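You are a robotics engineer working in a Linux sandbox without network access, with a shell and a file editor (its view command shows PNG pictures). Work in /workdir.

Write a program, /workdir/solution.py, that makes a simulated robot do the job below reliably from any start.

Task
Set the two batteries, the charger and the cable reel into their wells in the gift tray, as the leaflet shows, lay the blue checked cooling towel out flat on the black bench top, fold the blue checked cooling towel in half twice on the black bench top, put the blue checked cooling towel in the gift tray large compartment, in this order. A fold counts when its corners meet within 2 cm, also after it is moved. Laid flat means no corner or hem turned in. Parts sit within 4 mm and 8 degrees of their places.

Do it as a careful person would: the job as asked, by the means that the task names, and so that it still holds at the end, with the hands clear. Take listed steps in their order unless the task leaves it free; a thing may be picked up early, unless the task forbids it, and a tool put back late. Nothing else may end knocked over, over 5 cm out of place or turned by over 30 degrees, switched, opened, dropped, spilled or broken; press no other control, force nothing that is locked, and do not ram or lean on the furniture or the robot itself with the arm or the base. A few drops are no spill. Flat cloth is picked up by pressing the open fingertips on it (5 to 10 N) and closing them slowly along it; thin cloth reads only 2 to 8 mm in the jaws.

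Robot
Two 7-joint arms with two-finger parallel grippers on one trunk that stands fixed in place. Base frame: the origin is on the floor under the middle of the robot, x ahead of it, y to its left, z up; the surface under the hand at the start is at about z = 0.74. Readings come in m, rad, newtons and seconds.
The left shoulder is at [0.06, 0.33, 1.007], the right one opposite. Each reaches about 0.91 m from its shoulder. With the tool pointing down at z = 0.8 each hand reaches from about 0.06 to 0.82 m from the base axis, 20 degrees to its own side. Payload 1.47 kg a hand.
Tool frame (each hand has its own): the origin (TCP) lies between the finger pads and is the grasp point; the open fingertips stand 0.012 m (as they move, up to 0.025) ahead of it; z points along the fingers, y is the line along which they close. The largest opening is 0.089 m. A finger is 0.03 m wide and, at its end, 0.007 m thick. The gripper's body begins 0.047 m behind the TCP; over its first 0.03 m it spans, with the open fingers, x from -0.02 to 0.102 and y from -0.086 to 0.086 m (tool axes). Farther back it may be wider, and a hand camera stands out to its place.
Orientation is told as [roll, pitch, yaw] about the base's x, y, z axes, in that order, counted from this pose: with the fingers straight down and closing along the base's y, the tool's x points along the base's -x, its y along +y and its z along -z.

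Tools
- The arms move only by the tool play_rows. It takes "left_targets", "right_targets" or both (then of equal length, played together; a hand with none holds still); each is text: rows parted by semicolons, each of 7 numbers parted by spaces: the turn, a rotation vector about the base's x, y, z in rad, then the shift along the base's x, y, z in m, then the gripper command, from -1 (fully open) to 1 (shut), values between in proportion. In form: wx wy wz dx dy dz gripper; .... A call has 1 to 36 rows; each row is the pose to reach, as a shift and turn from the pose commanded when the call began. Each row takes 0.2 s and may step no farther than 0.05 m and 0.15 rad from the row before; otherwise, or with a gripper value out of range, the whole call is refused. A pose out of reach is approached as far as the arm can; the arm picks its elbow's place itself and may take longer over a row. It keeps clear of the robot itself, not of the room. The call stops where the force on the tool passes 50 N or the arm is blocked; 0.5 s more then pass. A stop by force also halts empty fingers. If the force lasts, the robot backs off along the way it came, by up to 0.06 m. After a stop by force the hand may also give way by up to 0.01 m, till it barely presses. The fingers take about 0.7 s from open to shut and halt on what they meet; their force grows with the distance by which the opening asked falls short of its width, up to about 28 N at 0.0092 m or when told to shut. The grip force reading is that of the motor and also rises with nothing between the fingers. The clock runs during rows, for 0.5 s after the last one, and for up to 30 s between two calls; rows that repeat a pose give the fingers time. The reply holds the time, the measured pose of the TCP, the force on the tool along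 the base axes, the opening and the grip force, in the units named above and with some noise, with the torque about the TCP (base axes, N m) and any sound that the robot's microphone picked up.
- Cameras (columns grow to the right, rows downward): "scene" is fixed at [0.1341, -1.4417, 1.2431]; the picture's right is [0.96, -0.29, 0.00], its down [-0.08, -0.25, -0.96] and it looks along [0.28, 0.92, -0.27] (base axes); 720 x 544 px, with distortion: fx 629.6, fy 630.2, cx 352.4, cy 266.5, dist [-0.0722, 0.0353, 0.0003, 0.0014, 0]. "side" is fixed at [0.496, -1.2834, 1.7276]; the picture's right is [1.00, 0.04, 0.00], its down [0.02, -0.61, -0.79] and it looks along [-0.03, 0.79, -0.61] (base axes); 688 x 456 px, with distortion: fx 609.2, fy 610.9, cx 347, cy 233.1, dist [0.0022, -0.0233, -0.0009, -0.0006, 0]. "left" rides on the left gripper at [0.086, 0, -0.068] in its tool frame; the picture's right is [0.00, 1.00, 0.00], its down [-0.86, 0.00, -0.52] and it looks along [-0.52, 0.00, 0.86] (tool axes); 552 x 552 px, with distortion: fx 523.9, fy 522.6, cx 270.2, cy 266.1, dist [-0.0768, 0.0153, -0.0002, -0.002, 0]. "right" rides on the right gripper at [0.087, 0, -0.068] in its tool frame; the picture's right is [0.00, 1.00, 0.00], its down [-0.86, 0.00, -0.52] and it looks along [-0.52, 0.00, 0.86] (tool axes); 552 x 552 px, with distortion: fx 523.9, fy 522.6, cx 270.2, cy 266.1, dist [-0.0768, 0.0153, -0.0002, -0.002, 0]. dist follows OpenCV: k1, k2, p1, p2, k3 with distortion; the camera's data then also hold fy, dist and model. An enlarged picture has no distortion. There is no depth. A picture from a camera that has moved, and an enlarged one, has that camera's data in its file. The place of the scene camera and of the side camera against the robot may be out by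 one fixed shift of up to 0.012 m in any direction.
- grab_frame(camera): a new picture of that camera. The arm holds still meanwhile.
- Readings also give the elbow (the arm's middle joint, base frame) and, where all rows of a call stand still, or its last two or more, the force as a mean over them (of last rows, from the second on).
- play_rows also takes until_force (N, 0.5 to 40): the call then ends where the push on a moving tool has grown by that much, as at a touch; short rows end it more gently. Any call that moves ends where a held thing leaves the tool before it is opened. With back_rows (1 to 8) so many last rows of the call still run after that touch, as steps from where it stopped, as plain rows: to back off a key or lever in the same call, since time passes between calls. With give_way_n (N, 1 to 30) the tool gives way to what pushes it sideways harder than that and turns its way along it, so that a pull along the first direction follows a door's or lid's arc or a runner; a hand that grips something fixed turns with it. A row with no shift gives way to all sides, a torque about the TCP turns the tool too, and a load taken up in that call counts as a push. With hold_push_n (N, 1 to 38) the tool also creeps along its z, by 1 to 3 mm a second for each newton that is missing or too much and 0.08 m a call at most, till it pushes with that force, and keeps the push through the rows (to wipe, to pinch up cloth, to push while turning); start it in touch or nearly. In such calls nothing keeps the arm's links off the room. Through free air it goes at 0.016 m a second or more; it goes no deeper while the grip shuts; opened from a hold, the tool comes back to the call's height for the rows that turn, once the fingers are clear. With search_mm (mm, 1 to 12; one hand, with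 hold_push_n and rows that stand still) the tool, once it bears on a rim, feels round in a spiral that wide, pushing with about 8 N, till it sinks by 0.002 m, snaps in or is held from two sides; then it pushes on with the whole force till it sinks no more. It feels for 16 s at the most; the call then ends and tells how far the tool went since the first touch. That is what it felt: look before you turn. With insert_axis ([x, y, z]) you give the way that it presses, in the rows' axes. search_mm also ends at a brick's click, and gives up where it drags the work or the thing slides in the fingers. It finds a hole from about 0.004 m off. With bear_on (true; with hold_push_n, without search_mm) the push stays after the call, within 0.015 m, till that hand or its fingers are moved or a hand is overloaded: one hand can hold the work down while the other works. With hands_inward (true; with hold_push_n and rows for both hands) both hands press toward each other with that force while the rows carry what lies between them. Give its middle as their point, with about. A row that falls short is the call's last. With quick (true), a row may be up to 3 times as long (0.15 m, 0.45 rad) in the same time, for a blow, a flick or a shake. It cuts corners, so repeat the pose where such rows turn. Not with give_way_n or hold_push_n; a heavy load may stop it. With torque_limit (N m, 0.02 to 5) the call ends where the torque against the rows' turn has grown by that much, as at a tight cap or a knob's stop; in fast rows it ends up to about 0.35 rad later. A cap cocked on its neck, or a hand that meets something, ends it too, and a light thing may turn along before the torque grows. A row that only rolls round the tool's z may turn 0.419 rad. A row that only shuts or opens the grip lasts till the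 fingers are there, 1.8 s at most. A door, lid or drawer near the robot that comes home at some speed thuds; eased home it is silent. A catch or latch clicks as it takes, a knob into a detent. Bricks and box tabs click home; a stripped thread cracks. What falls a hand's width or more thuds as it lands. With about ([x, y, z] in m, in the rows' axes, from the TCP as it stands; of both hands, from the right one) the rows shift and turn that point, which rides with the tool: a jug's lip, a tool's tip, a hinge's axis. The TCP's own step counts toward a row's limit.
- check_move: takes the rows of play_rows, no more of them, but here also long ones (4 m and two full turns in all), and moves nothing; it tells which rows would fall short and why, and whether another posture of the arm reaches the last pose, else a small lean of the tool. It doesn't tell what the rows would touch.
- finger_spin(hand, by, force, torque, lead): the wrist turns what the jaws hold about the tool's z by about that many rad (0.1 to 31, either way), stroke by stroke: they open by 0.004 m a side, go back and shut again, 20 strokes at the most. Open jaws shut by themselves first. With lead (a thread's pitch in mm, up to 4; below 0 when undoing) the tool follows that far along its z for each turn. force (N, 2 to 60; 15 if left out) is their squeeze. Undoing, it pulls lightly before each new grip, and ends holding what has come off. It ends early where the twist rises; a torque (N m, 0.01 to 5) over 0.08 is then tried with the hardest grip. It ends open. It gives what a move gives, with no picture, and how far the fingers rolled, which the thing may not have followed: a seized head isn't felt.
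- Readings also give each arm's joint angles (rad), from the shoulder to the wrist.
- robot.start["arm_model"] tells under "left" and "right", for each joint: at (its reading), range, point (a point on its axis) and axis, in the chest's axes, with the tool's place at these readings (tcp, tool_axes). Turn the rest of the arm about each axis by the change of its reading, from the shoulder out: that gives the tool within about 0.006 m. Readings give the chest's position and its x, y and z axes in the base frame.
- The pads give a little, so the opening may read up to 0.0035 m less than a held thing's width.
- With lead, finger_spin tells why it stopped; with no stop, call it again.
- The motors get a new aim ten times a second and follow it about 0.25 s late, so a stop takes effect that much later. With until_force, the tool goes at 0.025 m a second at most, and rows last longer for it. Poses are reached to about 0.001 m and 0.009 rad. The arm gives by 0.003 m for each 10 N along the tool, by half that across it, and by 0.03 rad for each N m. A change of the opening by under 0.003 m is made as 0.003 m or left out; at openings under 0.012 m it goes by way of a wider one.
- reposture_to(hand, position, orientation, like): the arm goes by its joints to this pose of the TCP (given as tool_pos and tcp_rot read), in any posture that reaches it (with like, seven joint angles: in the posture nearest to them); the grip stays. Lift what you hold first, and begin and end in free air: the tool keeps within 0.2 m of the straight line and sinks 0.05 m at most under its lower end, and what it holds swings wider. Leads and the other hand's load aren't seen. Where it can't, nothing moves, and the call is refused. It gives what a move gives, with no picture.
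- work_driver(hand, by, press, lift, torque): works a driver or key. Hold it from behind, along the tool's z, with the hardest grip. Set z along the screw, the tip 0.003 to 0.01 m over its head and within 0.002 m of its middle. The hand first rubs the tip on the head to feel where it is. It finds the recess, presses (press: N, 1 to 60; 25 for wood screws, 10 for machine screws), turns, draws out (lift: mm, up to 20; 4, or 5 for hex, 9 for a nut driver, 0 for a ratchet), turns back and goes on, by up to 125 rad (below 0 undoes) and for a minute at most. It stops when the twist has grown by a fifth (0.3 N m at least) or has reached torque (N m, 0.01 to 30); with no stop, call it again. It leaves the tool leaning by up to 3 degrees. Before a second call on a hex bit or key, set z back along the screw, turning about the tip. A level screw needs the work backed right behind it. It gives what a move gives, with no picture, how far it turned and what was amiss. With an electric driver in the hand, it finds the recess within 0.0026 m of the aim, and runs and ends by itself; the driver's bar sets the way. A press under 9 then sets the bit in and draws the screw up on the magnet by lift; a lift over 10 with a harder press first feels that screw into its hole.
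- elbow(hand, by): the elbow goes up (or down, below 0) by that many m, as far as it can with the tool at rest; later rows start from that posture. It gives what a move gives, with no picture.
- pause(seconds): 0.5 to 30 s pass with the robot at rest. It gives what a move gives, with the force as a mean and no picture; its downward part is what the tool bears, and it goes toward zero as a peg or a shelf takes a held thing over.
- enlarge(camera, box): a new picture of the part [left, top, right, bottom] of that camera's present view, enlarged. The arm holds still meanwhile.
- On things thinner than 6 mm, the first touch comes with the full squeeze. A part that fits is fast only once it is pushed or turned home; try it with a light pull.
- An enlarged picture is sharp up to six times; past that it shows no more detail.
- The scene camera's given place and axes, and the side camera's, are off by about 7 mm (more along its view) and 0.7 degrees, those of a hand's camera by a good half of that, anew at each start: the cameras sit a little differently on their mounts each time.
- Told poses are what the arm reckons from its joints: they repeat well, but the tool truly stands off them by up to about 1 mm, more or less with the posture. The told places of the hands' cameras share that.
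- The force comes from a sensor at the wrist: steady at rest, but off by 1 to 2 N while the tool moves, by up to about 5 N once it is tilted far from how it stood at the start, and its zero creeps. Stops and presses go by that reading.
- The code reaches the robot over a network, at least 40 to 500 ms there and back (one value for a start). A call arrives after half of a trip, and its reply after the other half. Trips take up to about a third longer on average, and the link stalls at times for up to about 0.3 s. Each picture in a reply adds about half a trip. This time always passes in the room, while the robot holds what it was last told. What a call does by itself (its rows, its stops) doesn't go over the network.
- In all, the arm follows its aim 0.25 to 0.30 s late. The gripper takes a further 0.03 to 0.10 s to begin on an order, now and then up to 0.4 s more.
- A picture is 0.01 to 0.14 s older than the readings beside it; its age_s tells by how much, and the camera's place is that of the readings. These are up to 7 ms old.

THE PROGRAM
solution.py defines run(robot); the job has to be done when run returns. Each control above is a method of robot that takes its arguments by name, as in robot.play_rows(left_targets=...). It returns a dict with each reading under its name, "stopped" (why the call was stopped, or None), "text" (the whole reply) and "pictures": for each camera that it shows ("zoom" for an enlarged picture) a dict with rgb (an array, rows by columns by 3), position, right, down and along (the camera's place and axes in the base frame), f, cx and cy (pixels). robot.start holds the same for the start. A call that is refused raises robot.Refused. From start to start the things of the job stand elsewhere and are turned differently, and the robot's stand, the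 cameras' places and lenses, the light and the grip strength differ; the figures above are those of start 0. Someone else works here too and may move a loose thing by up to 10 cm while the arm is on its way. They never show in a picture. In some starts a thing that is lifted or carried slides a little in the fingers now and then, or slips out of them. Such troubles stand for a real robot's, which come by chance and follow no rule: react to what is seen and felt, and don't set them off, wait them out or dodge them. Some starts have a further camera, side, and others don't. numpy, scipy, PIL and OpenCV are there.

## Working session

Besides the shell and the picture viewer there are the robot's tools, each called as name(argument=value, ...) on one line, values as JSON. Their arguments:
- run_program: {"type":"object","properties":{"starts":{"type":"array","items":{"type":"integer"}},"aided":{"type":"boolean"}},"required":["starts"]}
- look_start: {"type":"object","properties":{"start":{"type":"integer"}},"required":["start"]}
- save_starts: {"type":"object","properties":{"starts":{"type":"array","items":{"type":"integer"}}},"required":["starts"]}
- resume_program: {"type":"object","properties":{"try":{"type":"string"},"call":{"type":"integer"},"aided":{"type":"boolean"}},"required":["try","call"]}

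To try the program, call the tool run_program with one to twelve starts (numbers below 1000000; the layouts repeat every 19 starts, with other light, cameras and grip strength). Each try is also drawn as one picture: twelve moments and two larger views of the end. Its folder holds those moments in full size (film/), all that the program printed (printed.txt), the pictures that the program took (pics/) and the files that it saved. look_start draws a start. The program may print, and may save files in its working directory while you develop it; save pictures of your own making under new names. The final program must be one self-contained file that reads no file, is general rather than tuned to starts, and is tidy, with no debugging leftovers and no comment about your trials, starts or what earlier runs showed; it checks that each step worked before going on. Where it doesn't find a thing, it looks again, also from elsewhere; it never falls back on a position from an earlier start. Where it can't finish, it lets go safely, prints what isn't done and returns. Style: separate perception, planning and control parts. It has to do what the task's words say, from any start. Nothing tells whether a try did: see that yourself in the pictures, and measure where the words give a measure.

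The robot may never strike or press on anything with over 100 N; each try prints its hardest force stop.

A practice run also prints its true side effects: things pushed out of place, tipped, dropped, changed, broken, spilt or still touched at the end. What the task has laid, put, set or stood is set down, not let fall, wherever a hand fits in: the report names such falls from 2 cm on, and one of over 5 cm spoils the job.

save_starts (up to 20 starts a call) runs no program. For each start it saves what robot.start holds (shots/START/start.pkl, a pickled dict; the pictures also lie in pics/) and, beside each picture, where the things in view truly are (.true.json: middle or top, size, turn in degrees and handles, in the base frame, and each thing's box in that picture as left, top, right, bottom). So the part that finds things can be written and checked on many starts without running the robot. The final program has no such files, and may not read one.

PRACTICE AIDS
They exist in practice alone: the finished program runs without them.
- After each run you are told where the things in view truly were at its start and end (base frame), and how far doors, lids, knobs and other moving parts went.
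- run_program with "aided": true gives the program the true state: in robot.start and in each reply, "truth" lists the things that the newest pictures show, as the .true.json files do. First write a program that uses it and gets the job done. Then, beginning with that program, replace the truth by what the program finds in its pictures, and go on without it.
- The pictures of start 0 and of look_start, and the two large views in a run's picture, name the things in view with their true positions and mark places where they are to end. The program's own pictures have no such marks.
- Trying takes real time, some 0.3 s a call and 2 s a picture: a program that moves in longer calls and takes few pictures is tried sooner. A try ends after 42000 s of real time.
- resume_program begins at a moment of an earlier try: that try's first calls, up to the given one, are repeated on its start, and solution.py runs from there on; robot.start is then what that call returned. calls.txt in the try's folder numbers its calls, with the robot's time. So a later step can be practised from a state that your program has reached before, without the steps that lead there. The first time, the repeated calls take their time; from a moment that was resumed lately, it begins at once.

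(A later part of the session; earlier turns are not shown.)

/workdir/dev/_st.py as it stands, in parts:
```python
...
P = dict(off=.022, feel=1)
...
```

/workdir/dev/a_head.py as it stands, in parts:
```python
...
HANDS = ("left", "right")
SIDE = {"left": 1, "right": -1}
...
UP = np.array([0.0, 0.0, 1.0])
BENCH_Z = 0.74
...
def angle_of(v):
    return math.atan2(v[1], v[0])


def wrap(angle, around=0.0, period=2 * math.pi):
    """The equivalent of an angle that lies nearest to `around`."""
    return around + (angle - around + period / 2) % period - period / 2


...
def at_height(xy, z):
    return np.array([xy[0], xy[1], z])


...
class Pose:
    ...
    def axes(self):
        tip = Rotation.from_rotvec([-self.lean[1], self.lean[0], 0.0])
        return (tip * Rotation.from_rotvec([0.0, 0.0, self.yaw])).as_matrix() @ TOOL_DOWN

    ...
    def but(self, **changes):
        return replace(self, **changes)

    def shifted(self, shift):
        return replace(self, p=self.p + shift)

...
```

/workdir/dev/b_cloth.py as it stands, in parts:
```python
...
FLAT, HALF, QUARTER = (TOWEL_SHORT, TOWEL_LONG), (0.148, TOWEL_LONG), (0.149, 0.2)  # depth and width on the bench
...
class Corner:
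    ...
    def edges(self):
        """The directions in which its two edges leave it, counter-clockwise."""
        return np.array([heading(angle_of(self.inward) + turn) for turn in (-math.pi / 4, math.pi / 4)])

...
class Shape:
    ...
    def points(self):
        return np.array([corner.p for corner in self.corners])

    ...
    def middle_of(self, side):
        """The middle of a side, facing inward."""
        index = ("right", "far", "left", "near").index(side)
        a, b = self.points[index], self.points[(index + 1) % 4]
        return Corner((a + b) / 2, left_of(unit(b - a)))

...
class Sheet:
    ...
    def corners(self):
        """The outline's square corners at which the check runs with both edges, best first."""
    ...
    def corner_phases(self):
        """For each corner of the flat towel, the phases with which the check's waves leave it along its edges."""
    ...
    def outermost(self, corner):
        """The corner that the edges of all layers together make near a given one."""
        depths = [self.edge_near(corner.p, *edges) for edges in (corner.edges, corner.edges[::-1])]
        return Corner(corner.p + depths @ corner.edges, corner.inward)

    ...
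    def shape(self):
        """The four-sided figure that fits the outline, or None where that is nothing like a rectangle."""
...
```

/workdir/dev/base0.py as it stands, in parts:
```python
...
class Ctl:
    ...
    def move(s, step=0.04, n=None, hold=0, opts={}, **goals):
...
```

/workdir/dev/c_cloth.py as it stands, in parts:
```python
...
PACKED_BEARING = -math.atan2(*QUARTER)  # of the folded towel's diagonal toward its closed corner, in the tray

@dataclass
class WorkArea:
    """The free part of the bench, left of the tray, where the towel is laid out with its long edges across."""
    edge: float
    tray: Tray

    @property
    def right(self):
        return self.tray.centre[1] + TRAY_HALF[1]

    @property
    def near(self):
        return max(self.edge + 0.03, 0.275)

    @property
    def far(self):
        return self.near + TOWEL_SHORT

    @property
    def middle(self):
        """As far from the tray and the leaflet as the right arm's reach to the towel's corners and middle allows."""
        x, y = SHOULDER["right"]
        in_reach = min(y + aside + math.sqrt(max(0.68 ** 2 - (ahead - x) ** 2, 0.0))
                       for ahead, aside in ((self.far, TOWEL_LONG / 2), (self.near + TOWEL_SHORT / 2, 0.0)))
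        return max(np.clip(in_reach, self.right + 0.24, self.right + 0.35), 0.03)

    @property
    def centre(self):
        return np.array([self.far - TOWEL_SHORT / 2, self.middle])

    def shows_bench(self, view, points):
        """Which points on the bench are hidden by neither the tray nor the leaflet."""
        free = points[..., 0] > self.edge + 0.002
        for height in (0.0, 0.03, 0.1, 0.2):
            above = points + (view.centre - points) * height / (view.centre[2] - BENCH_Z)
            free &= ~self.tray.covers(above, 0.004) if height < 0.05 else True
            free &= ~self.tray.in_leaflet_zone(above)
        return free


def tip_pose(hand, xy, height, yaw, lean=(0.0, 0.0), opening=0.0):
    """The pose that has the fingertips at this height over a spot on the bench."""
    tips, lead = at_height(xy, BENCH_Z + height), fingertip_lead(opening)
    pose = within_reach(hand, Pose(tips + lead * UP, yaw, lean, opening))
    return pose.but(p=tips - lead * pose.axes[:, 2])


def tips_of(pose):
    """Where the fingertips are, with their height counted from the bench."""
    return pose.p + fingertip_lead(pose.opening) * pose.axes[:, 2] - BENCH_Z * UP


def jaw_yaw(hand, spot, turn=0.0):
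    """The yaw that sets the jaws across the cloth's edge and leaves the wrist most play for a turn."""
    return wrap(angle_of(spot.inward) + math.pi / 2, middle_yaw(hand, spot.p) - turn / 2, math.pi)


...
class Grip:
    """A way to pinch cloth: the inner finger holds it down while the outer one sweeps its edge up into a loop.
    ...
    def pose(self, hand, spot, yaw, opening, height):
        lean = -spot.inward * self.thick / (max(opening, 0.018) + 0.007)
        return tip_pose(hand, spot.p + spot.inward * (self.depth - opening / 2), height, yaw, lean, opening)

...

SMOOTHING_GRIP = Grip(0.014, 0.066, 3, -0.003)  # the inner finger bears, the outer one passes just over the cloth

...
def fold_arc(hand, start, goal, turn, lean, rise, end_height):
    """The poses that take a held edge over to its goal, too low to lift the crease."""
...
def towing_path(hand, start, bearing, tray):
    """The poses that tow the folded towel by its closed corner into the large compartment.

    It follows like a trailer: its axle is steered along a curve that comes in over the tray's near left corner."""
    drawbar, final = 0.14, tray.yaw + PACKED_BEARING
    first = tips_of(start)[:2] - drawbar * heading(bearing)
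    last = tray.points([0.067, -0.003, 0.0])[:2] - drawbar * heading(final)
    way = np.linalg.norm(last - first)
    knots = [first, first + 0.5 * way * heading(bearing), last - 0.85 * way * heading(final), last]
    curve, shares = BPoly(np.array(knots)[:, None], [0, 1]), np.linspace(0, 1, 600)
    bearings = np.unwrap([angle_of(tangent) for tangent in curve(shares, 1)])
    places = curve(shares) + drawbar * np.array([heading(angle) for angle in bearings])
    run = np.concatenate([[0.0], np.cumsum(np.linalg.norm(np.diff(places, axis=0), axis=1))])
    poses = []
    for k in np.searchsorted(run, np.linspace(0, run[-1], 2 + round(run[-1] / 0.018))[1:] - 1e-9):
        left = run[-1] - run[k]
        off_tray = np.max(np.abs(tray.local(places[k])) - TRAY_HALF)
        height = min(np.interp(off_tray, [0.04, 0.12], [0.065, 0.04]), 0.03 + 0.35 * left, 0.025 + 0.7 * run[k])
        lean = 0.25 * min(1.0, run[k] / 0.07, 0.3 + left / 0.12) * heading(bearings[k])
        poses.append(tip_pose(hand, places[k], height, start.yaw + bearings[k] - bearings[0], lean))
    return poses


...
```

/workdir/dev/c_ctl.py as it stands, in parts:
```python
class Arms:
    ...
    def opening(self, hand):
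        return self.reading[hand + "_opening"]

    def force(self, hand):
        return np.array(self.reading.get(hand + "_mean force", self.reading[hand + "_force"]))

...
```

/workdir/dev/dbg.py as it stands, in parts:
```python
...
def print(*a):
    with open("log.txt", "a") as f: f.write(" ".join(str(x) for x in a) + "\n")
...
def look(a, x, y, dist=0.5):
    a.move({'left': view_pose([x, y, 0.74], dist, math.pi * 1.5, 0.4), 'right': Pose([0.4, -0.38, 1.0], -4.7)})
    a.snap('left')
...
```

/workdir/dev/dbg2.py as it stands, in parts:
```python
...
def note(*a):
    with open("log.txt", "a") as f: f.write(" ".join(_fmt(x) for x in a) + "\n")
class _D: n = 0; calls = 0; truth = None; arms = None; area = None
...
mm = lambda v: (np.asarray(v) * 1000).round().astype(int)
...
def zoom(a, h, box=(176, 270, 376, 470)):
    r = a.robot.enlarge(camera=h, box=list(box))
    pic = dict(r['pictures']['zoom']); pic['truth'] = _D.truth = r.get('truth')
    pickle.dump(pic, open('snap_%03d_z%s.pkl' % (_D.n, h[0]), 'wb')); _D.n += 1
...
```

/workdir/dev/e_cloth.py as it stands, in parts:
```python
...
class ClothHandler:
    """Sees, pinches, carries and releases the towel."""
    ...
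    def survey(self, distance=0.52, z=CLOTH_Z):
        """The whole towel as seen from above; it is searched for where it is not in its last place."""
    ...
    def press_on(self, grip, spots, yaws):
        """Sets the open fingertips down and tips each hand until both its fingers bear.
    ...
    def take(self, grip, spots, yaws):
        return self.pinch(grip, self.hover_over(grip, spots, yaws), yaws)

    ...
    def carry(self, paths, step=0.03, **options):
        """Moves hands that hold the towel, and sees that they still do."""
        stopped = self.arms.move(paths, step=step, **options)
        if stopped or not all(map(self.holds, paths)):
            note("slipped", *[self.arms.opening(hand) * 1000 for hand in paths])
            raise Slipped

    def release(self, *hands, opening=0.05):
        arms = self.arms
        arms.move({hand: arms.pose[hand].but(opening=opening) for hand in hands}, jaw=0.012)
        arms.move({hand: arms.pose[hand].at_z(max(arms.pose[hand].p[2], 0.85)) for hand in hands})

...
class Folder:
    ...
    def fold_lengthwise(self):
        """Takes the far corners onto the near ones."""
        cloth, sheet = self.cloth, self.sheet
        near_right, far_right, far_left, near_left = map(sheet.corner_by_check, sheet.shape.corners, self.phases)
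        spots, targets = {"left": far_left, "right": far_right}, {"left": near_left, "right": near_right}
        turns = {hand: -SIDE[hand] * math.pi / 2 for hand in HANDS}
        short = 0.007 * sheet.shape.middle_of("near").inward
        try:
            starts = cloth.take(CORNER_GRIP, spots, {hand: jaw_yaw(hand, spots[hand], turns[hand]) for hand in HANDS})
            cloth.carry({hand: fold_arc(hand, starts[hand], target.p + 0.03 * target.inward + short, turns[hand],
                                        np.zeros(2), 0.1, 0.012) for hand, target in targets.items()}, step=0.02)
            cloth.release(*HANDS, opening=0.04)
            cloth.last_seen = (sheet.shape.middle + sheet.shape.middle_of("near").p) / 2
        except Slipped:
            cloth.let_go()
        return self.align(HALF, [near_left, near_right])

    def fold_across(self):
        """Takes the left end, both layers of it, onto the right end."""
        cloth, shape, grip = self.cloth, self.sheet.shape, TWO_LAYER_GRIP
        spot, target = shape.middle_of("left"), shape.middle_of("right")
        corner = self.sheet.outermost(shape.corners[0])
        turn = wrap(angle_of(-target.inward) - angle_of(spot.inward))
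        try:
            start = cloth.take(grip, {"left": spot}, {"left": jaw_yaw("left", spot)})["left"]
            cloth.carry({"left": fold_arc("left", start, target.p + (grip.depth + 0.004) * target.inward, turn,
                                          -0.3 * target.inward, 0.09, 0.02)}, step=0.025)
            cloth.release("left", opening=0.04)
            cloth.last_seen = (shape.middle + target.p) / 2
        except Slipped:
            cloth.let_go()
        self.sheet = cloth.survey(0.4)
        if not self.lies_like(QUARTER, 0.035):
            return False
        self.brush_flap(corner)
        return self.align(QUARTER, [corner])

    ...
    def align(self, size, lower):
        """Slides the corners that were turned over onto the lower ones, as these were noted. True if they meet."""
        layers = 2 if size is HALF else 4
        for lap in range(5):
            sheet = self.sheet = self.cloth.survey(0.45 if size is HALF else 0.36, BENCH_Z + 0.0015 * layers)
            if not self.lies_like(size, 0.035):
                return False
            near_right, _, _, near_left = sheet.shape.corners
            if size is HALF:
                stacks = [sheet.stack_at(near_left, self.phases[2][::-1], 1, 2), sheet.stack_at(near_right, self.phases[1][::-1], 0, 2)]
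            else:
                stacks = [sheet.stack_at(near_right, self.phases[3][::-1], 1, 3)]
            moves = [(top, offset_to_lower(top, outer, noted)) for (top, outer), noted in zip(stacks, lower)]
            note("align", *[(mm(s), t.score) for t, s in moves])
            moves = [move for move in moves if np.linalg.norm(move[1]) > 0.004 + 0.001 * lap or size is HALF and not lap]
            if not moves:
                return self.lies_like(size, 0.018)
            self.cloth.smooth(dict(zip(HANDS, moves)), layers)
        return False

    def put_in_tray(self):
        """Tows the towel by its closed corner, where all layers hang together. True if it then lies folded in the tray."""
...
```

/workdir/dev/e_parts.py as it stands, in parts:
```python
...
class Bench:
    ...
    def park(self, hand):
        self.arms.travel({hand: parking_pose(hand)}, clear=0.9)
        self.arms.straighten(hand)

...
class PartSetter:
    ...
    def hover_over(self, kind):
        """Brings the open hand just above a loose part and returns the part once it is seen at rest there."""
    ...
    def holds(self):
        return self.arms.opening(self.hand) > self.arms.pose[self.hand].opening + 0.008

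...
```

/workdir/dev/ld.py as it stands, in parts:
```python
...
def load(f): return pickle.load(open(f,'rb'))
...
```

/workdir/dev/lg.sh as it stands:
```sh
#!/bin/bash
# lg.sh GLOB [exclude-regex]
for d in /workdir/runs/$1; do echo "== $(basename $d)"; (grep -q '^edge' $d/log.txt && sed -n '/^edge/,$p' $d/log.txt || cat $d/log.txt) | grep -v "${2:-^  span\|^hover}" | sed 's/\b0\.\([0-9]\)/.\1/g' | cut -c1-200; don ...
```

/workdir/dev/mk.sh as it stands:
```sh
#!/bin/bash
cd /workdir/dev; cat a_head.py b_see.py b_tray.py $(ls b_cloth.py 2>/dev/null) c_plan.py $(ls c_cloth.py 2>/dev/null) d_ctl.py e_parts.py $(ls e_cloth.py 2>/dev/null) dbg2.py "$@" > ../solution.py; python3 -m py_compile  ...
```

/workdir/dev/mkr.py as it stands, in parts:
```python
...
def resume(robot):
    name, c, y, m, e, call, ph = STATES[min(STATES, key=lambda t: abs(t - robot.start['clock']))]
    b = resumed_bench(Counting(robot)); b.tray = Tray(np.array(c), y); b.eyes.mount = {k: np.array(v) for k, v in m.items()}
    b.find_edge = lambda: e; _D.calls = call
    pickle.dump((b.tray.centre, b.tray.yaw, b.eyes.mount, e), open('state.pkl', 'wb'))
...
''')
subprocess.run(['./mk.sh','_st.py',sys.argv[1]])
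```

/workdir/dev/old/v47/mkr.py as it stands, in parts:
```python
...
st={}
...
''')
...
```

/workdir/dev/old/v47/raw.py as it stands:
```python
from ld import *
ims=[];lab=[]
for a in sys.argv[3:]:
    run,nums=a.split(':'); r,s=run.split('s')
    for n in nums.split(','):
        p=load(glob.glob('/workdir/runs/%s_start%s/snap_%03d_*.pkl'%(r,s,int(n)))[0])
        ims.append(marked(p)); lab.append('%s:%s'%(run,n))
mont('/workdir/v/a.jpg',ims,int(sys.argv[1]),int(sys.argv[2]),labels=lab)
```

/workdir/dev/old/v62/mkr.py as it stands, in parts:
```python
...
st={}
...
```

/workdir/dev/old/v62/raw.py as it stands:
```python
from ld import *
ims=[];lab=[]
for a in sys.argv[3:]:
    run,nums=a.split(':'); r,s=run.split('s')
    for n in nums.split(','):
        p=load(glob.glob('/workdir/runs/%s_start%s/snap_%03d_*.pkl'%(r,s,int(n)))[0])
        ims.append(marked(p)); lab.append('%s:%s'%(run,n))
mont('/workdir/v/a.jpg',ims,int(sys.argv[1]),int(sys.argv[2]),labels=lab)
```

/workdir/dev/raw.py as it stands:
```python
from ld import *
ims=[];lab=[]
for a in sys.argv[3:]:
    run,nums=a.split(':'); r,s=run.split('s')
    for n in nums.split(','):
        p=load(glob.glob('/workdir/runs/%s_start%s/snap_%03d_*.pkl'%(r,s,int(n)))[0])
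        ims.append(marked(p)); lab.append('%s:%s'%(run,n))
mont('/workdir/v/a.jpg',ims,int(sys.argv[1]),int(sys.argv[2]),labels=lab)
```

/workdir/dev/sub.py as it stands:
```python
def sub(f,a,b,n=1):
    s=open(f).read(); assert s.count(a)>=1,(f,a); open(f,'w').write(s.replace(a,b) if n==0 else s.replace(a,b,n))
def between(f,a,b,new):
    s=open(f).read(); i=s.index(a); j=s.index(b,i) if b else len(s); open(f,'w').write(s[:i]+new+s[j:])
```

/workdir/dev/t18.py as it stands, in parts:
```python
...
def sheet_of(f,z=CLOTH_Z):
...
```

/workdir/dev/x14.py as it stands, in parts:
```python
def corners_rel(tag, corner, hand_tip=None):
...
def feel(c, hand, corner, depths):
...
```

resume_program(try="063_start22", call=236, aided=true)

```text
start 22: the program ran to its end; ended at 609 s after 87 calls; force stops 0; side effects: none; picture: runs/064_start22/film.png
truly, at the start (base frame, m): gift battery middle [0.286, -0.175, 0.749], turned 32.0 degrees; gift battery middle [0.322, -0.037, 0.749], turned 176.0 degrees; charger middle [0.314, -0.354, 0.751], turned 91.0 degrees; cable reel middle [0.31, 0.077, 0.749], turned -21.0 degrees; blue checked cooling towel middle [0.591, 0.446, 0.757], its own corners [[0.529, 0.506, 0.741], [0.492, 0.44, 0.741], [0.719, 0.453, 0.742], [0.753, 0.472, 0.741]], 29% lying open; black bench top top [0.62, 0.13, 0.74], turned 90.0 degrees; gift tray large compartment top [0.51, -0.141, 0.744], turned -90.0 degrees; gift tray middle [0.51, -0.19, 0.755], turned -90.0 degrees
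truly, at the end (base frame, m): gift battery middle [0.458, -0.29, 0.753], turned 0.0 degrees; gift battery middle [0.416, -0.291, 0.753], turned 0.0 degrees; charger middle [0.518, -0.29, 0.755], turned -89.0 degrees; cable reel middle [0.59, -0.29, 0.753], turned -56.0 degrees; blue checked cooling towel middle [0.364, 0.127, 0.744], its own corners [[0.295, 0.032, 0.741], [0.302, 0.031, 0.741], [0.292, 0.034, 0.755], [0.306, 0.045, 0.744]], 26% lying open; black bench top top [0.62, 0.13, 0.74], turned 90.0 degrees; gift tray large compartment top [0.51, -0.141, 0.744], turned -90.0 degrees; gift tray middle [0.51, -0.19, 0.755], turned -90.0 degrees
```

```bash
cd /workdir/dev; ./lg.sh '064_*' '^survey\|^hover'; cat mix.py | head -20
```

```text
== 064_start22
063s22 {'off': .022, 'feel': 1}
  touch (2.000 1.086 11.340 -1.779)
pinched 7.200
a 2 0,7,0 6,7,0 3,216,86 18,199,113 SPREAD 226 tips 52,206,89
b 3 0,7,0 6,7,0 4,86,30 18,66,54 SPREAD 85 tips 52,75,30
c 4 0,7,0 6,7,0 4,61,19 17,41,42 SPREAD 57 tips 52,49,19
released 5 0,7,1 6,7,0 3,34,33 10,16,9 SPREAD 43 
STOP stopped in row 3 (left hand): the held thing left the tool; the commanded pose is now the measured one 542.500 [.369 .189 .834]
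brushed 6 -1,8,0 6,7,0 -4,11,16 9,20,3 SPREAD 20 
feel 12:4.5/4.0(3.9) 24:6.3/6.0(3.8) 36:5.9/5.5(4.0) 48:5.4/4.9(3.8) 60:4.8/4.3(4.0) 80:4.1/3.8(4.1)
"""mix.py SIZE 054s25:2,3,p6 ... one row per run; pN = plan view of snap N"""
import subprocess,cv2,numpy as np,sys
S=int(sys.argv[1]); rows=[]
for a in sys.argv[2:]:
    run,nums=a.split(':'); row=[]
    for n in nums.split(','):
        subprocess.run('python3 t16.py 1 %d .135 %s:%s'%(S,run,n[1:]) if n[0]=='p' else 'python3 raw.py 1 %d %s:%s'%(S,run,n),shell=True)
        im=cv2.imread('../v/a.jpg'); row.append(cv2.resize(im,(im.shape[1]*int(S*.76)//im.shape[0],int(S*.76)),interpolation=cv2.INTER_AREA))
    rows.append(np.hstack(row))
W=max(r.shape[1] for r in rows); cv2.imwrite('../v/a.jpg',np.vstack([np.pad(r,((0,0),(0,W-r.shape[1]),(0,0))) for r in rows]))
```

```bash
cd /workdir/dev; python3 mix.py 420 064s22:2,3,4,p5,p6
```

```text
(no output)
```

View /workdir/v/a.jpg

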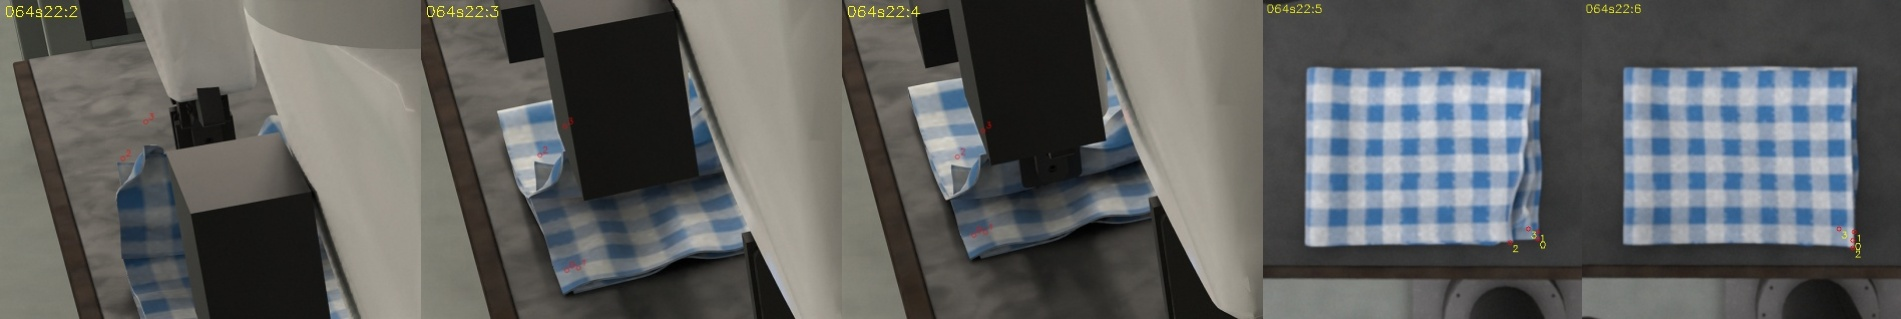

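```bash
cd /workdir/dev
sed -n '1,/^def run/p' x14.py | head -n -1 > xlib.py
cat > x15.py <<'E'
def scoop_pose(hand, spot, yaw, depth, opening, tilt, height):
    """inner fingertip's far edge stays at depth+.007 and this height"""
    w = at_height(spot.inward, 0.0)
    pivot = at_height(spot.p + (depth + .007) * spot.inward, height)
    tips = pivot - (opening / 2 + .007) * (w * math.cos(tilt) - UP * math.sin(tilt))
    return tip_pose(hand, tips[:2], tips[2], yaw, tilt * spot.inward, opening)
def run(robot):
    name, c, f = resume(robot); a = c.arms; h = 'left'
    sheet = f.sheet = c.sheet(c.eyes.look('left'), .743); shape = sheet.shape; c.last_seen = shape.middle
    d, delta, phi = P.get('depth', .04), P.get('delta', .005), P.get('phi', .6)
    grip = Grip(d + .014, d, 7, .002)
    corner = sheet.outermost(shape.corners[0]); ex, ey = corner.edges
    spot, target = shape.middle_of("left"), shape.middle_of("right")
    off = P.get('off', 0.)
    spot, target = replace(spot, p=spot.p - off * ex), replace(target, p=target.p - off * ex)
    yaw = jaw_yaw(h, spot)
    c.hover_over(grip, {h: spot}, {h: yaw})
    g = c.press_on(grip, {h: spot}, {h: yaw})[h]
    Z = lambda tag: (zoom(a, h, (126, 230, 426, 530)), note(tag, _D.n - 1, a.opening(h) * 1000, tips_of(a.pose[h])[2] * 1000, a.force(h)))
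    z0 = tips_of(a.pose[h])[2]
    a.move({h: [g.pose(h, spot, yaw, o, z0) for o in np.linspace(g.opening, d - delta, 5)[1:]]}, hold_push_n=7); Z('pushed')
    z0 = tips_of(a.pose[h])[2] + .001; t0 = -g.thick / (d + .002)
    sp = lambda o, t: scoop_pose(h, spot, yaw, d, o, t, z0)
    a.move({h: [sp(d - delta, t) for t in np.linspace(t0, phi / 2, 6)[1:]]}, hold_push_n=4); Z('half')
    a.move({h: [sp(d - delta, t) for t in np.linspace(phi / 2, phi, 6)[1:]]}, hold_push_n=4); Z('tilted')
    a.move({h: [sp(o, phi) for o in np.linspace(d - delta, .02, 5)[1:]]}, hold_push_n=4); Z('closing')
    a.move({h: [sp(o, t) for o, t in zip(np.linspace(.02, .012, 6)[1:], np.linspace(phi, 0, 6)[1:])]}, hold_push_n=4); Z('level')
    a.move({h: a.pose[h].shifted(.002 * UP)}); a.move({h: a.pose[h].but(opening=0.)}); Z('shut')
    start = a.pose[h]
    if not c.holds(h): return
    turn = wrap(angle_of(-target.inward) - angle_of(spot.inward))
    goal = target.p + (d + P.get('inset', 0.0)) * target.inward
    path = fold_arc(h, start, goal, turn, -P.get('lean', .3) * ey, 0.09, 0.014)
    def shot(tag): zoom(a, h, (76, 152, 476, 552)); corners_rel(tag, corner, tips_of(a.pose[h]))
    c.carry({h: path[:3]}, step=.025); shot('a')
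    c.carry({h: path[3:]}, step=.02); shot('c')
    c.release("left", opening=0.04); c.last_seen = (shape.middle + target.p) / 2
    f.sheet = c.survey(0.36); corners_rel('released', corner)
E
sed -i "s/'_st.py',sys.argv/'_st.py','xlib.py',sys.argv/" mkr.py; python3 mkr.py x15.py 'off=.01'
```

```text
(no output)
```

resume_program(try="063_start22", call=236, aided=true)

```text
start 22: the program ran to its end; ended at 507 s after 32 calls; force stops 0; side effects: none; picture: runs/065_start22/film.png
truly, at the start (base frame, m): gift battery middle [0.286, -0.175, 0.749], turned 32.0 degrees; gift battery middle [0.322, -0.037, 0.749], turned 176.0 degrees; charger middle [0.314, -0.354, 0.751], turned 91.0 degrees; cable reel middle [0.31, 0.077, 0.749], turned -21.0 degrees; blue checked cooling towel middle [0.591, 0.446, 0.757], its own corners [[0.529, 0.506, 0.741], [0.492, 0.44, 0.741], [0.719, 0.453, 0.742], [0.753, 0.472, 0.741]], 29% lying open; black bench top top [0.62, 0.13, 0.74], turned 90.0 degrees; gift tray large compartment top [0.51, -0.141, 0.744], turned -90.0 degrees; gift tray middle [0.51, -0.19, 0.755], turned -90.0 degrees
truly, at the end (base frame, m): gift battery middle [0.458, -0.29, 0.753], turned 0.0 degrees; gift battery middle [0.416, -0.291, 0.753], turned 0.0 degrees; charger middle [0.518, -0.29, 0.755], turned -89.0 degrees; cable reel middle [0.59, -0.29, 0.753], turned -56.0 degrees; blue checked cooling towel middle [0.355, 0.143, 0.746], its own corners [[0.296, 0.031, 0.741], [0.302, 0.031, 0.741], [0.25, 0.196, 0.74], [0.311, 0.038, 0.748]], 30% lying open; black bench top top [0.62, 0.13, 0.74], turned 90.0 degrees; gift tray large compartment top [0.51, -0.141, 0.744], turned -90.0 degrees; gift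 tray middle [0.51, -0.19, 0.755], turned -90.0 degrees
```

```bash
cd /workdir/dev; ./lg.sh '065_*' '^survey\|^hover'; python3 raw.py 5 330 065s22:2,3,4,5,6,7,8,9,10
```

```text
== 065_start22
063s22 {'off': .01}
  touch (2.000 1.417 6.300 -6.374)
pushed 2 33.500 1.766 [-.5  2.   5.5]
half 3 33.500 6.475 [.9 .1 3.5]
tilted 4 33.100 12.733 [.9 0.  3.6]
closing 5 19.600 9.342 [.3 1.3 2.8]
level 6 10.400 2.158 [-.1  1.   3.1]
shut 7 2.900 3.661 [-.2   .19 -.3 ]
a 8 0,7,0 6,7,0 -35,293,-1 17,208,114 SPREAD 288 tips 64,204,90
c 9 0,7,0 6,7,0 -44,174,-1 18,41,39 SPREAD 174 tips 63,42,12
released 10 0,7,0 6,7,0 -44,173,-1 15,14,7 SPREAD 173 
```

View /workdir/v/a.jpg

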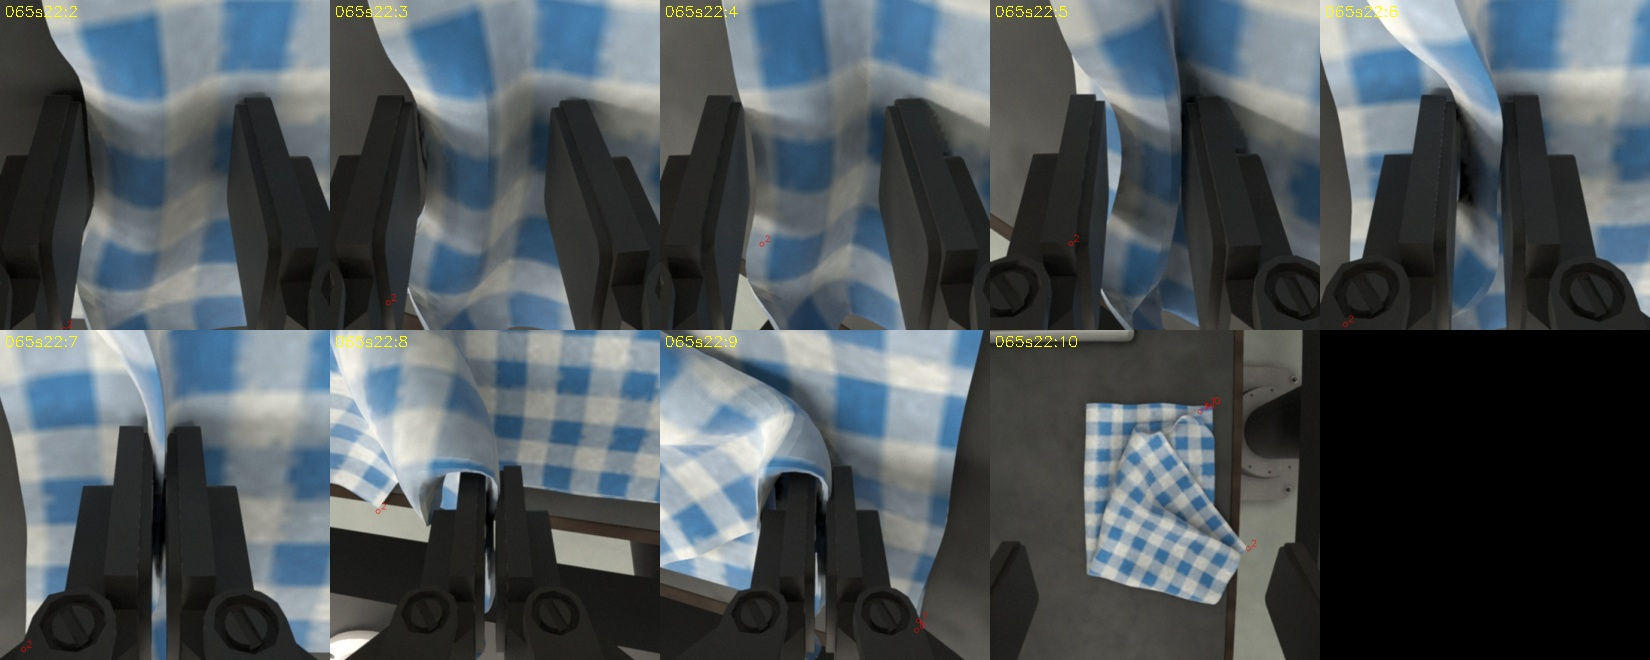

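```bash
cd /workdir/dev; cat > /tmp/p.py <<'E'
from sub import *
between('c_cloth.py','''@dataclass
class Grip:''','''SMOOTHING_GRIP =''','''@dataclass
class Grip:
    """A way to pinch cloth: the inner finger holds it down while the outer one sweeps its edge up into a loop.

    `depth` is how far inside the edge the inner finger stands, `thick` how thick the cloth lies there. With a
    `scoop` the hand tips by that angle as the finger meets the edge, which then stands up straight and gets no crease."""
    opening: float
    depth: float
    push: float
    thick: float
    scoop: float = 0.0

    def pose(self, hand, spot, yaw, opening, height, tip=0.0):
        lean = tip - self.thick / (max(opening, 0.018) + 0.007)
        radius = opening / 2 + 0.007
        return tip_pose(hand, spot.p + spot.inward * (self.depth + 0.007 - radius * math.cos(tip)),
                        height + radius * math.sin(tip), yaw, lean * spot.inward, opening)

    def start(self, hand, spot, yaw):
        return self.pose(hand, spot, yaw, self.opening, 0.005 + self.thick)

    def levelled(self, lever):
        """The grip tipped toward the finger that bears less, given how far inward of their middle the load acts."""
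        return replace(self, thick=self.thick + (0.0006 + 0.1 * self.thick) * np.clip((lever - 0.007) / 0.02, -1, 1))

    def closing(self, hand, spot, yaw, height):
        first, last = (self.opening, 0.0), (0.01 + self.thick, 0.0)
        stations = np.linspace(first, last, 7)
        if self.scoop:
            met = self.depth - 0.004 - min(spot.blunt, 0.006)
            knots = [first, (met, 0.0), (met - 0.002, self.scoop), (0.016, self.scoop), last]
            stations = np.vstack([np.linspace(a, b, rows, endpoint=False) for a, b, rows in zip(knots, knots[1:], (5, 8, 2, 5))] + [last])
        return [self.pose(hand, spot, yaw, opening, height + 0.0005 * (opening - self.opening) / self.opening, tip)
                for opening, tip in stations[1:]]


CORNER_GRIP = Grip(0.05, 0.032, 7, 0.0008)
SCOOP_GRIP = Grip(0.05, 0.034, 5, 0.0008, 0.5)
TWO_LAYER_GRIP = Grip(0.06, 0.044, 9, 0.002)
FOUR_LAYER_GRIP = Grip(0.056, 0.038, 9, 0.004)
PLEAT_GRIP = Grip(0.045, 0.0225, 7, 0.0)  # both fingers on the cloth: it takes the top layer only
''')
sub('e_cloth.py','starts = cloth.take(CORNER_GRIP, spots, {hand: jaw_yaw(hand, spots[hand], turns','starts = cloth.take(SCOOP_GRIP, spots, {hand: jaw_yaw(hand, spots[hand], turns')
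sub('c_cloth.py','tray.points([0.067, -0.003, 0.0])','tray.points([0.071, -0.015, 0.0])')
sub('c_cloth.py','drawbar, final = 0.14, tray.yaw + PACKED_BEARING','drawbar, final = 0.14, tray.yaw + PACKED_BEARING + 0.05')
sub('e_cloth.py','''self.cloth.survey(0.45 if size is HALF else 0.36''','''self.cloth.survey(0.52 if size is HALF else 0.36''')
sub('e_cloth.py','''        spot, target = shape.middle_of("left"), shape.middle_of("right")
        corner = self.sheet.outermost(shape.corners[0])
''','''        corner = self.sheet.outermost(shape.corners[0])
        spot, target = (replace(end, p=end.p - 0.012 * corner.edges[0]) for end in map(shape.middle_of, ("left", "right")))
''')
E
PYTHONPATH=. python3 /tmp/p.py
cat >> xlib.py <<'E'
_pinch = ClothHandler.pinch
def _p(s, grip, spots, yaws):
    r = _pinch(s, grip, spots, yaws)
    for h in spots: zoom(s.arms, h, (126, 230, 426, 530))
    t = [t for t in _D.truth or [] if 'towel' in t['name']]
    if t: note('gripped', _D.n - 1, *[mm(min(np.array(t[0]['own_corners']) - tips_of(s.arms.pose[h]) - BENCH_Z * UP, key=np.linalg.norm)) for h in spots])
    return r
ClothHandler.pinch = _p
E
cat > x16.py <<'E'
def run(robot):
    name, c, f = resume(robot); a = c.arms
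    sheet = f.sheet = c.sheet(c.eyes.look('left')); c.last_seen = sheet.shape.middle
    if not f.fold_lengthwise() or P.get('stop') == 1: return
    if not f.fold_across(): return
    c.bench.park('right'); feel(c, 'left', f.sheet.outermost(f.sheet.shape.corners[0]), [.015, .03, .045, .08])
    if P.get('stop') != 2: note(f.put_in_tray())
E
python3 mkr.py x16.py 'stop=0' 063s22:199:40 063s26:327:53 063s25:225:41 063s21:219:41
```

```text
(no output)
```

resume_program(try="063_start22", call=199, aided=true)

```text
start 22: the program ran to its end; ended at 434 s after 27 calls; force stops 0; side effects: none; picture: runs/066_start22/film.png
truly, at the start (base frame, m): gift battery middle [0.286, -0.175, 0.749], turned 32.0 degrees; gift battery middle [0.322, -0.037, 0.749], turned 176.0 degrees; charger middle [0.314, -0.354, 0.751], turned 91.0 degrees; cable reel middle [0.31, 0.077, 0.749], turned -21.0 degrees; blue checked cooling towel middle [0.591, 0.446, 0.757], its own corners [[0.529, 0.506, 0.741], [0.492, 0.44, 0.741], [0.719, 0.453, 0.742], [0.753, 0.472, 0.741]], 29% lying open; black bench top top [0.62, 0.13, 0.74], turned 90.0 degrees; gift tray large compartment top [0.51, -0.141, 0.744], turned -90.0 degrees; gift tray middle [0.51, -0.19, 0.755], turned -90.0 degrees
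truly, at the end (base frame, m): gift battery middle [0.458, -0.29, 0.753], turned 0.0 degrees; gift battery middle [0.416, -0.291, 0.753], turned 0.0 degrees; charger middle [0.518, -0.29, 0.755], turned -89.0 degrees; cable reel middle [0.59, -0.29, 0.753], turned -56.0 degrees; blue checked cooling towel middle [0.44, 0.226, 0.741], its own corners [[0.585, 0.029, 0.75], [0.298, 0.031, 0.742], [0.293, 0.426, 0.744], [0.577, 0.411, 0.751]], 100% lying open; black bench top top [0.62, 0.13, 0.74], turned 90.0 degrees; gift tray large compartment top [0.51, -0.141, 0.744], turned -90.0 degrees
```

```bash
cd /workdir/dev; ./lg.sh '066_*' '^  press\|^  slid' | sed 's/\[\[.*\]\]//'; ls ../runs/066_start22/*.pkl | xargs -n1 basename | tr '\n' ' '
```

```text
== 066_start22
063s22 {'stop': 0}
hover left 1 [.589 .425] [-.892 -1.899] 4.392 1.079
hover right 2 [.59  .031] [-5.387  5.711] 9.030 .854
  touch (.800 1.437 2.920 46.236) (.800 1.638 3.290 37.322)
  touch (1.480 1.038 4.800 28.923) (1.480 1.637 5.210 35.357)
  touch (2.228 1.247 4.540 -26.436) (2.228 1.647 4.820 -21.763)
pinched .000 4.000
slipped .000 2.000
survey 3 call 226 1.001 ([292. 396. 297. 392.] 2 (4 0 11 1))  1.000 
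snap_000_left.pkl snap_001_left.pkl snap_002_right.pkl snap_003_left.pkl state.pkl 
```

```bash
cd /workdir/dev; cat > x17.py <<'E'
def run(robot):
    name, c, f = resume(robot); a = c.arms
    sheet = f.sheet = c.sheet(c.eyes.look('left')); c.last_seen = sheet.shape.middle
    near_right, far_right, far_left, near_left = map(sheet.corner_by_check, sheet.shape.corners, f.phases)
    spots = {"left": far_left, "right": far_right}; yaws = {h: jaw_yaw(h, spots[h], -SIDE[h] * math.pi / 2) for h in HANDS}
    grip = replace(SCOOP_GRIP, **P.get('grip', {}))
    seen = c.hover_over(grip, spots, yaws)
    if P.get('local', 1): spots = seen
    grips = c.press_on(grip, spots, yaws)
    def Z(tag):
        for h in HANDS: zoom(a, h, (156, 260, 396, 500))
        C = np.array([t for t in _D.truth if 'towel' in t['name']][0]['own_corners'])
        out = []
        for h in HANDS:
            q = min(C, key=lambda v: np.linalg.norm(v[:2] - spots[h].p)); p = a.pose[h]; w = p.axes[:, 1] * np.sign(p.axes[:2, 1] @ spots[h].inward)
            o = tips_of(p) - w * a.opening(h) / 2
            out += ['tip', mm([(q[:2] - spots[h].p) @ spots[h].inward, q[2] - BENCH_Z]), 'finger', mm([(o[:2] - spots[h].p) @ spots[h].inward, o[2]]), a.force(h)[2].round(1)]
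        note(tag, _D.n - 2, *out)
    Z('down')
    paths = {h: grips[h].closing(h, spots[h], yaws[h], tips_of(a.pose[h])[2]) for h in HANDS}
    for i, j in ((0, 5), (5, 9), (9, 13), (13, 15), (15, 20)):
        a.move({h: paths[h][i:j] for h in HANDS}, hold_push_n=grip.push); Z('row %d' % j)
E
python3 mkr.py x17.py ''
```

```text
(no output)
```

resume_program(try="063_start22", call=199, aided=true)

```text
start 22: the program ran to its end; ended at 408 s after 29 calls; force stops 0; side effects: gt towel is still touched; picture: runs/067_start22/film.png
truly, at the start (base frame, m): gift battery middle [0.286, -0.175, 0.749], turned 32.0 degrees; gift battery middle [0.322, -0.037, 0.749], turned 176.0 degrees; charger middle [0.314, -0.354, 0.751], turned 91.0 degrees; cable reel middle [0.31, 0.077, 0.749], turned -21.0 degrees; blue checked cooling towel middle [0.591, 0.446, 0.757], its own corners [[0.529, 0.506, 0.741], [0.492, 0.44, 0.741], [0.719, 0.453, 0.742], [0.753, 0.472, 0.741]], 29% lying open; black bench top top [0.62, 0.13, 0.74], turned 90.0 degrees; gift tray large compartment top [0.51, -0.141, 0.744], turned -90.0 degrees; gift tray middle [0.51, -0.19, 0.755], turned -90.0 degrees
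truly, at the end (base frame, m): gift battery middle [0.458, -0.29, 0.753], turned 0.0 degrees; gift battery middle [0.416, -0.291, 0.753], turned 0.0 degrees; charger middle [0.518, -0.29, 0.755], turned -89.0 degrees; cable reel middle [0.59, -0.29, 0.753], turned -56.0 degrees; blue checked cooling towel middle [0.441, 0.23, 0.741], its own corners [[0.561, 0.059, 0.76], [0.298, 0.032, 0.742], [0.292, 0.428, 0.743], [0.571, 0.412, 0.741]], 100% lying open; black bench top top [0.62, 0.13, 0.74], turned 90.0 degrees; gift tray large compartment top [0.51, -0.141, 0.744], turned -90.0 degrees; gift tray middle [0.51, -0.19, 0.755], turned -90.0 degrees; leaflet middle [0.849, -0.127, 0.873], turned -93.0 degrees
```

```bash
cd /workdir/dev; ./lg.sh '067_*' '^  press\|^  slid' | sed 's/\[\[.*\]\]//'; python3 raw.py 6 280 067s22:3,5,7,9,11,13,4,6,8,10,12,14
```

```text
== 067_start22
063s22 {}
hover left 1 [.589 .425] [ .686 -.093] 6.509 1.087
hover right 2 [.59  .031] [-10.949   4.21 ] 5.804 .855
  touch (.800 1.236 3.330 55.758) (.800 1.735 3.520 57.844)
  touch (1.480 1.142 5.190 .553) (1.480 1.439 5.260 8.544)
down 3 tip [ 7 11] finger [-16   0] 4.900 tip [11 20] finger [-15   1] 5.200
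row 5 5 tip [13 11] finger [8 1] 3.300 tip [10 20] finger [6 1] 5.000
row 9 7 tip [22 12] finger [13  5] 5.400 tip [31 18] finger [15  5] 4.000
row 13 9 tip [22 12] finger [15 10] 5.300 tip [31 19] finger [15 11] 4.100
row 15 11 tip [22  9] finger [18  9] 5.300 tip [35 15] finger [18  9] 5.100
row 20 13 tip [22  1] finger [21  2] 7.700 tip [29 20] finger [21  1] 5.400
```

View /workdir/v/a.jpg

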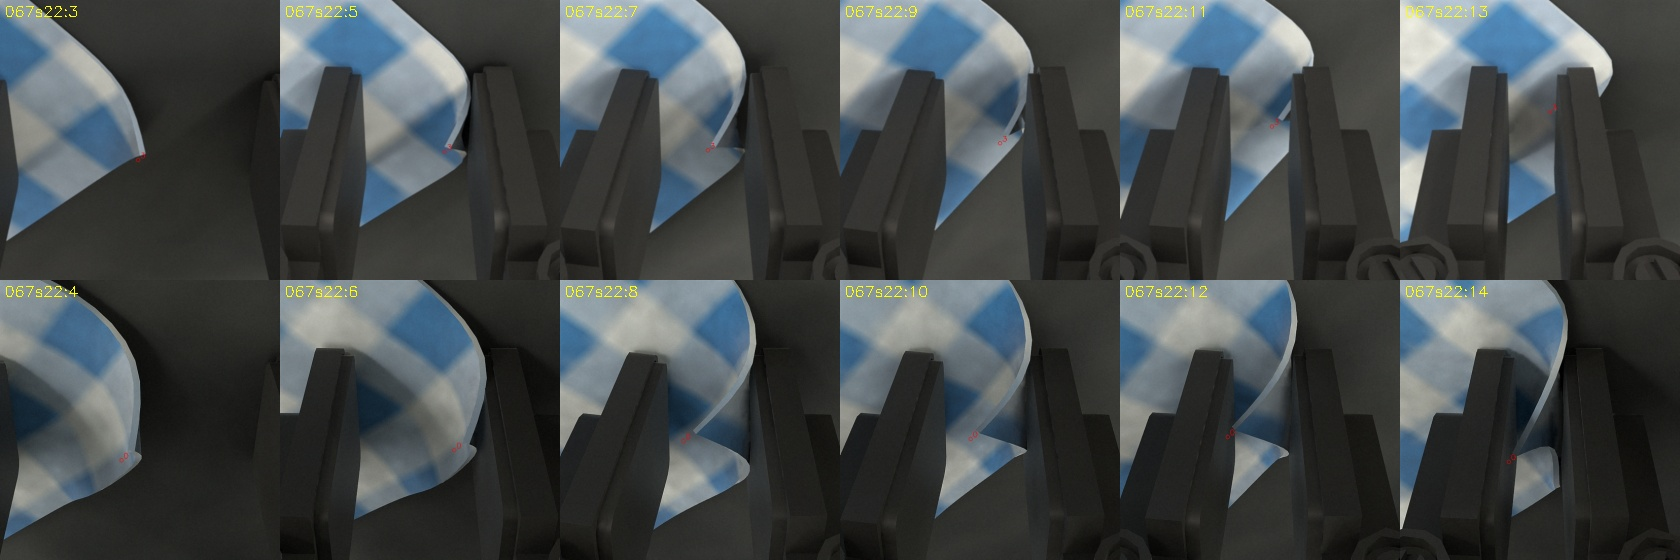

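```bash
cd /workdir/dev; cat > t21.py <<'E'
from t18 import *
r=lambda v:(np.asarray(v)*1000).round().astype(int)
for d in sorted(glob.glob('/workdir/runs/048_*/')+glob.glob('/workdir/runs/063_*/')):
    L=[l for l in open(d+'log.txt') if l.startswith(('survey','== fold_l'))]
    for i,l in enumerate(L):
        if l.startswith('== fold_l') and L[i-1].startswith('survey'):
            n=int(L[i-1].split()[1]); sh,p=sheet_of(glob.glob(d+'snap_%03d_*.pkl'%n)[0]); C=np.array(tw(p)['own_corners'])
            cs=list(map(sh.corner_by_check,sh.shape.corners,sh.corner_phases())); out=[]
            n2=int(L[i+1].split()[1]); C2=np.array(tw(load(glob.glob(d+'snap_%03d_*.pkl'%n2)[0]))['own_corners'])
            for k,(c,s) in enumerate(zip(cs,sh.shape.corners)):
                j=np.argmin(np.linalg.norm(C[:,:2]-c.p,axis=1)); out.append('%s#%d in%2d z%2d b%2d'%(('NR','FR','FL','NL')[k],j,r((C[j,:2]-c.p)@c.inward),r(C[j,2]-.741),r(s.blunt))+(' ->z%2d'%r(C2[j,2]-.741) if k in(1,2) else ''))
            print(d[-12:-1],n,' | '.join(out))
E
python3 t21.py
```

```text
048_start20 49 NR#1 in 7 z 9 b 5 | FR#0 in 9 z 3 b 4 ->z 1 | FL#3 in 9 z11 b 2 ->z 3 | NL#2 in 0 z 3 b 1
048_start21 41 NR#1 in 7 z 8 b 5 | FR#0 in10 z13 b 3 ->z 6 | FL#3 in 4 z 9 b 0 ->z 2 | NL#2 in 1 z 0 b 1
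048_start23 41 NR#1 in-1 z 1 b 2 | FR#0 in12 z 5 b 5 ->z 1 | FL#3 in 6 z 9 b 1 ->z 3 | NL#2 in-1 z 2 b 1
048_start24 50 NR#3 in 3 z 1 b 5 | FR#2 in 8 z14 b 0 ->z 4 | FL#1 in 7 z11 b 0 ->z 6 | NL#0 in 6 z 9 b 3
048_start25 42 NR#1 in 5 z 5 b 5 | FR#0 in10 z11 b 1 ->z 4 | FL#3 in15 z 9 b 6 ->z 0 | NL#2 in 1 z 4 b 1
048_start25 68 NR#1 in 8 z 7 b 6 | FR#0 in15 z16 b 5 ->z 0 | FL#3 in 8 z 6 b 3 ->z 2 | NL#2 in 2 z 8 b 2
048_start26 43 NR#1 in 6 z 7 b 6 | FR#0 in 8 z11 b 0 ->z 3 | FL#3 in 7 z 9 b 1 ->z 7 | NL#2 in 1 z 1 b 1
048_start26 78 NR#0 in 2 z 1 b 0 | FR#1 in11 z 0 b 9 ->z12 | FL#2 in 4 z 1 b 2 ->z 0 | NL#3 in 7 z 4 b 3
063_start21 41 NR#1 in 4 z 0 b 5 | FR#0 in 8 z 9 b 2 ->z15 | FL#3 in 7 z 8 b 3 ->z 2 | NL#2 in 2 z 0 b 2
063_start22 40 NR#1 in 3 z 1 b 4 | FR#0 in17 z15 b 4 ->z 1 | FL#3 in 7 z10 b 3 ->z17 | NL#2 in-2 z 2 b 1
063_start25 41 NR#1 in 7 z 5 b 6 | FR#0 in 7 z 0 b 5 ->z12 | FL#3 in 5 z 9 b 3 ->z 3 | NL#2 in 2 z 3 b 0
063_start25 64 NR#0 in 4 z 6 b 4 | FR#1 in 8 z 6 b 5 ->z 5 | FL#2 in 5 z 2 b 3 ->z12 | NL#3 in 6 z 0 b 4
063_start26 53 NR#3 in 9 z 8 b 6 | FR#2 in 3 z 0 b 1 ->z 7 | FL#1 in 7 z10 b 1 ->z 7 | NL#0 in 2 z 3 b 1
063_start26 79 NR#3 in 9 z 8 b 6 | FR#2 in 6 z 0 b 4 ->z22 | FL#1 in11 z 1 b 7 ->z14 | NL#0 in 2 z 5 b 1
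```

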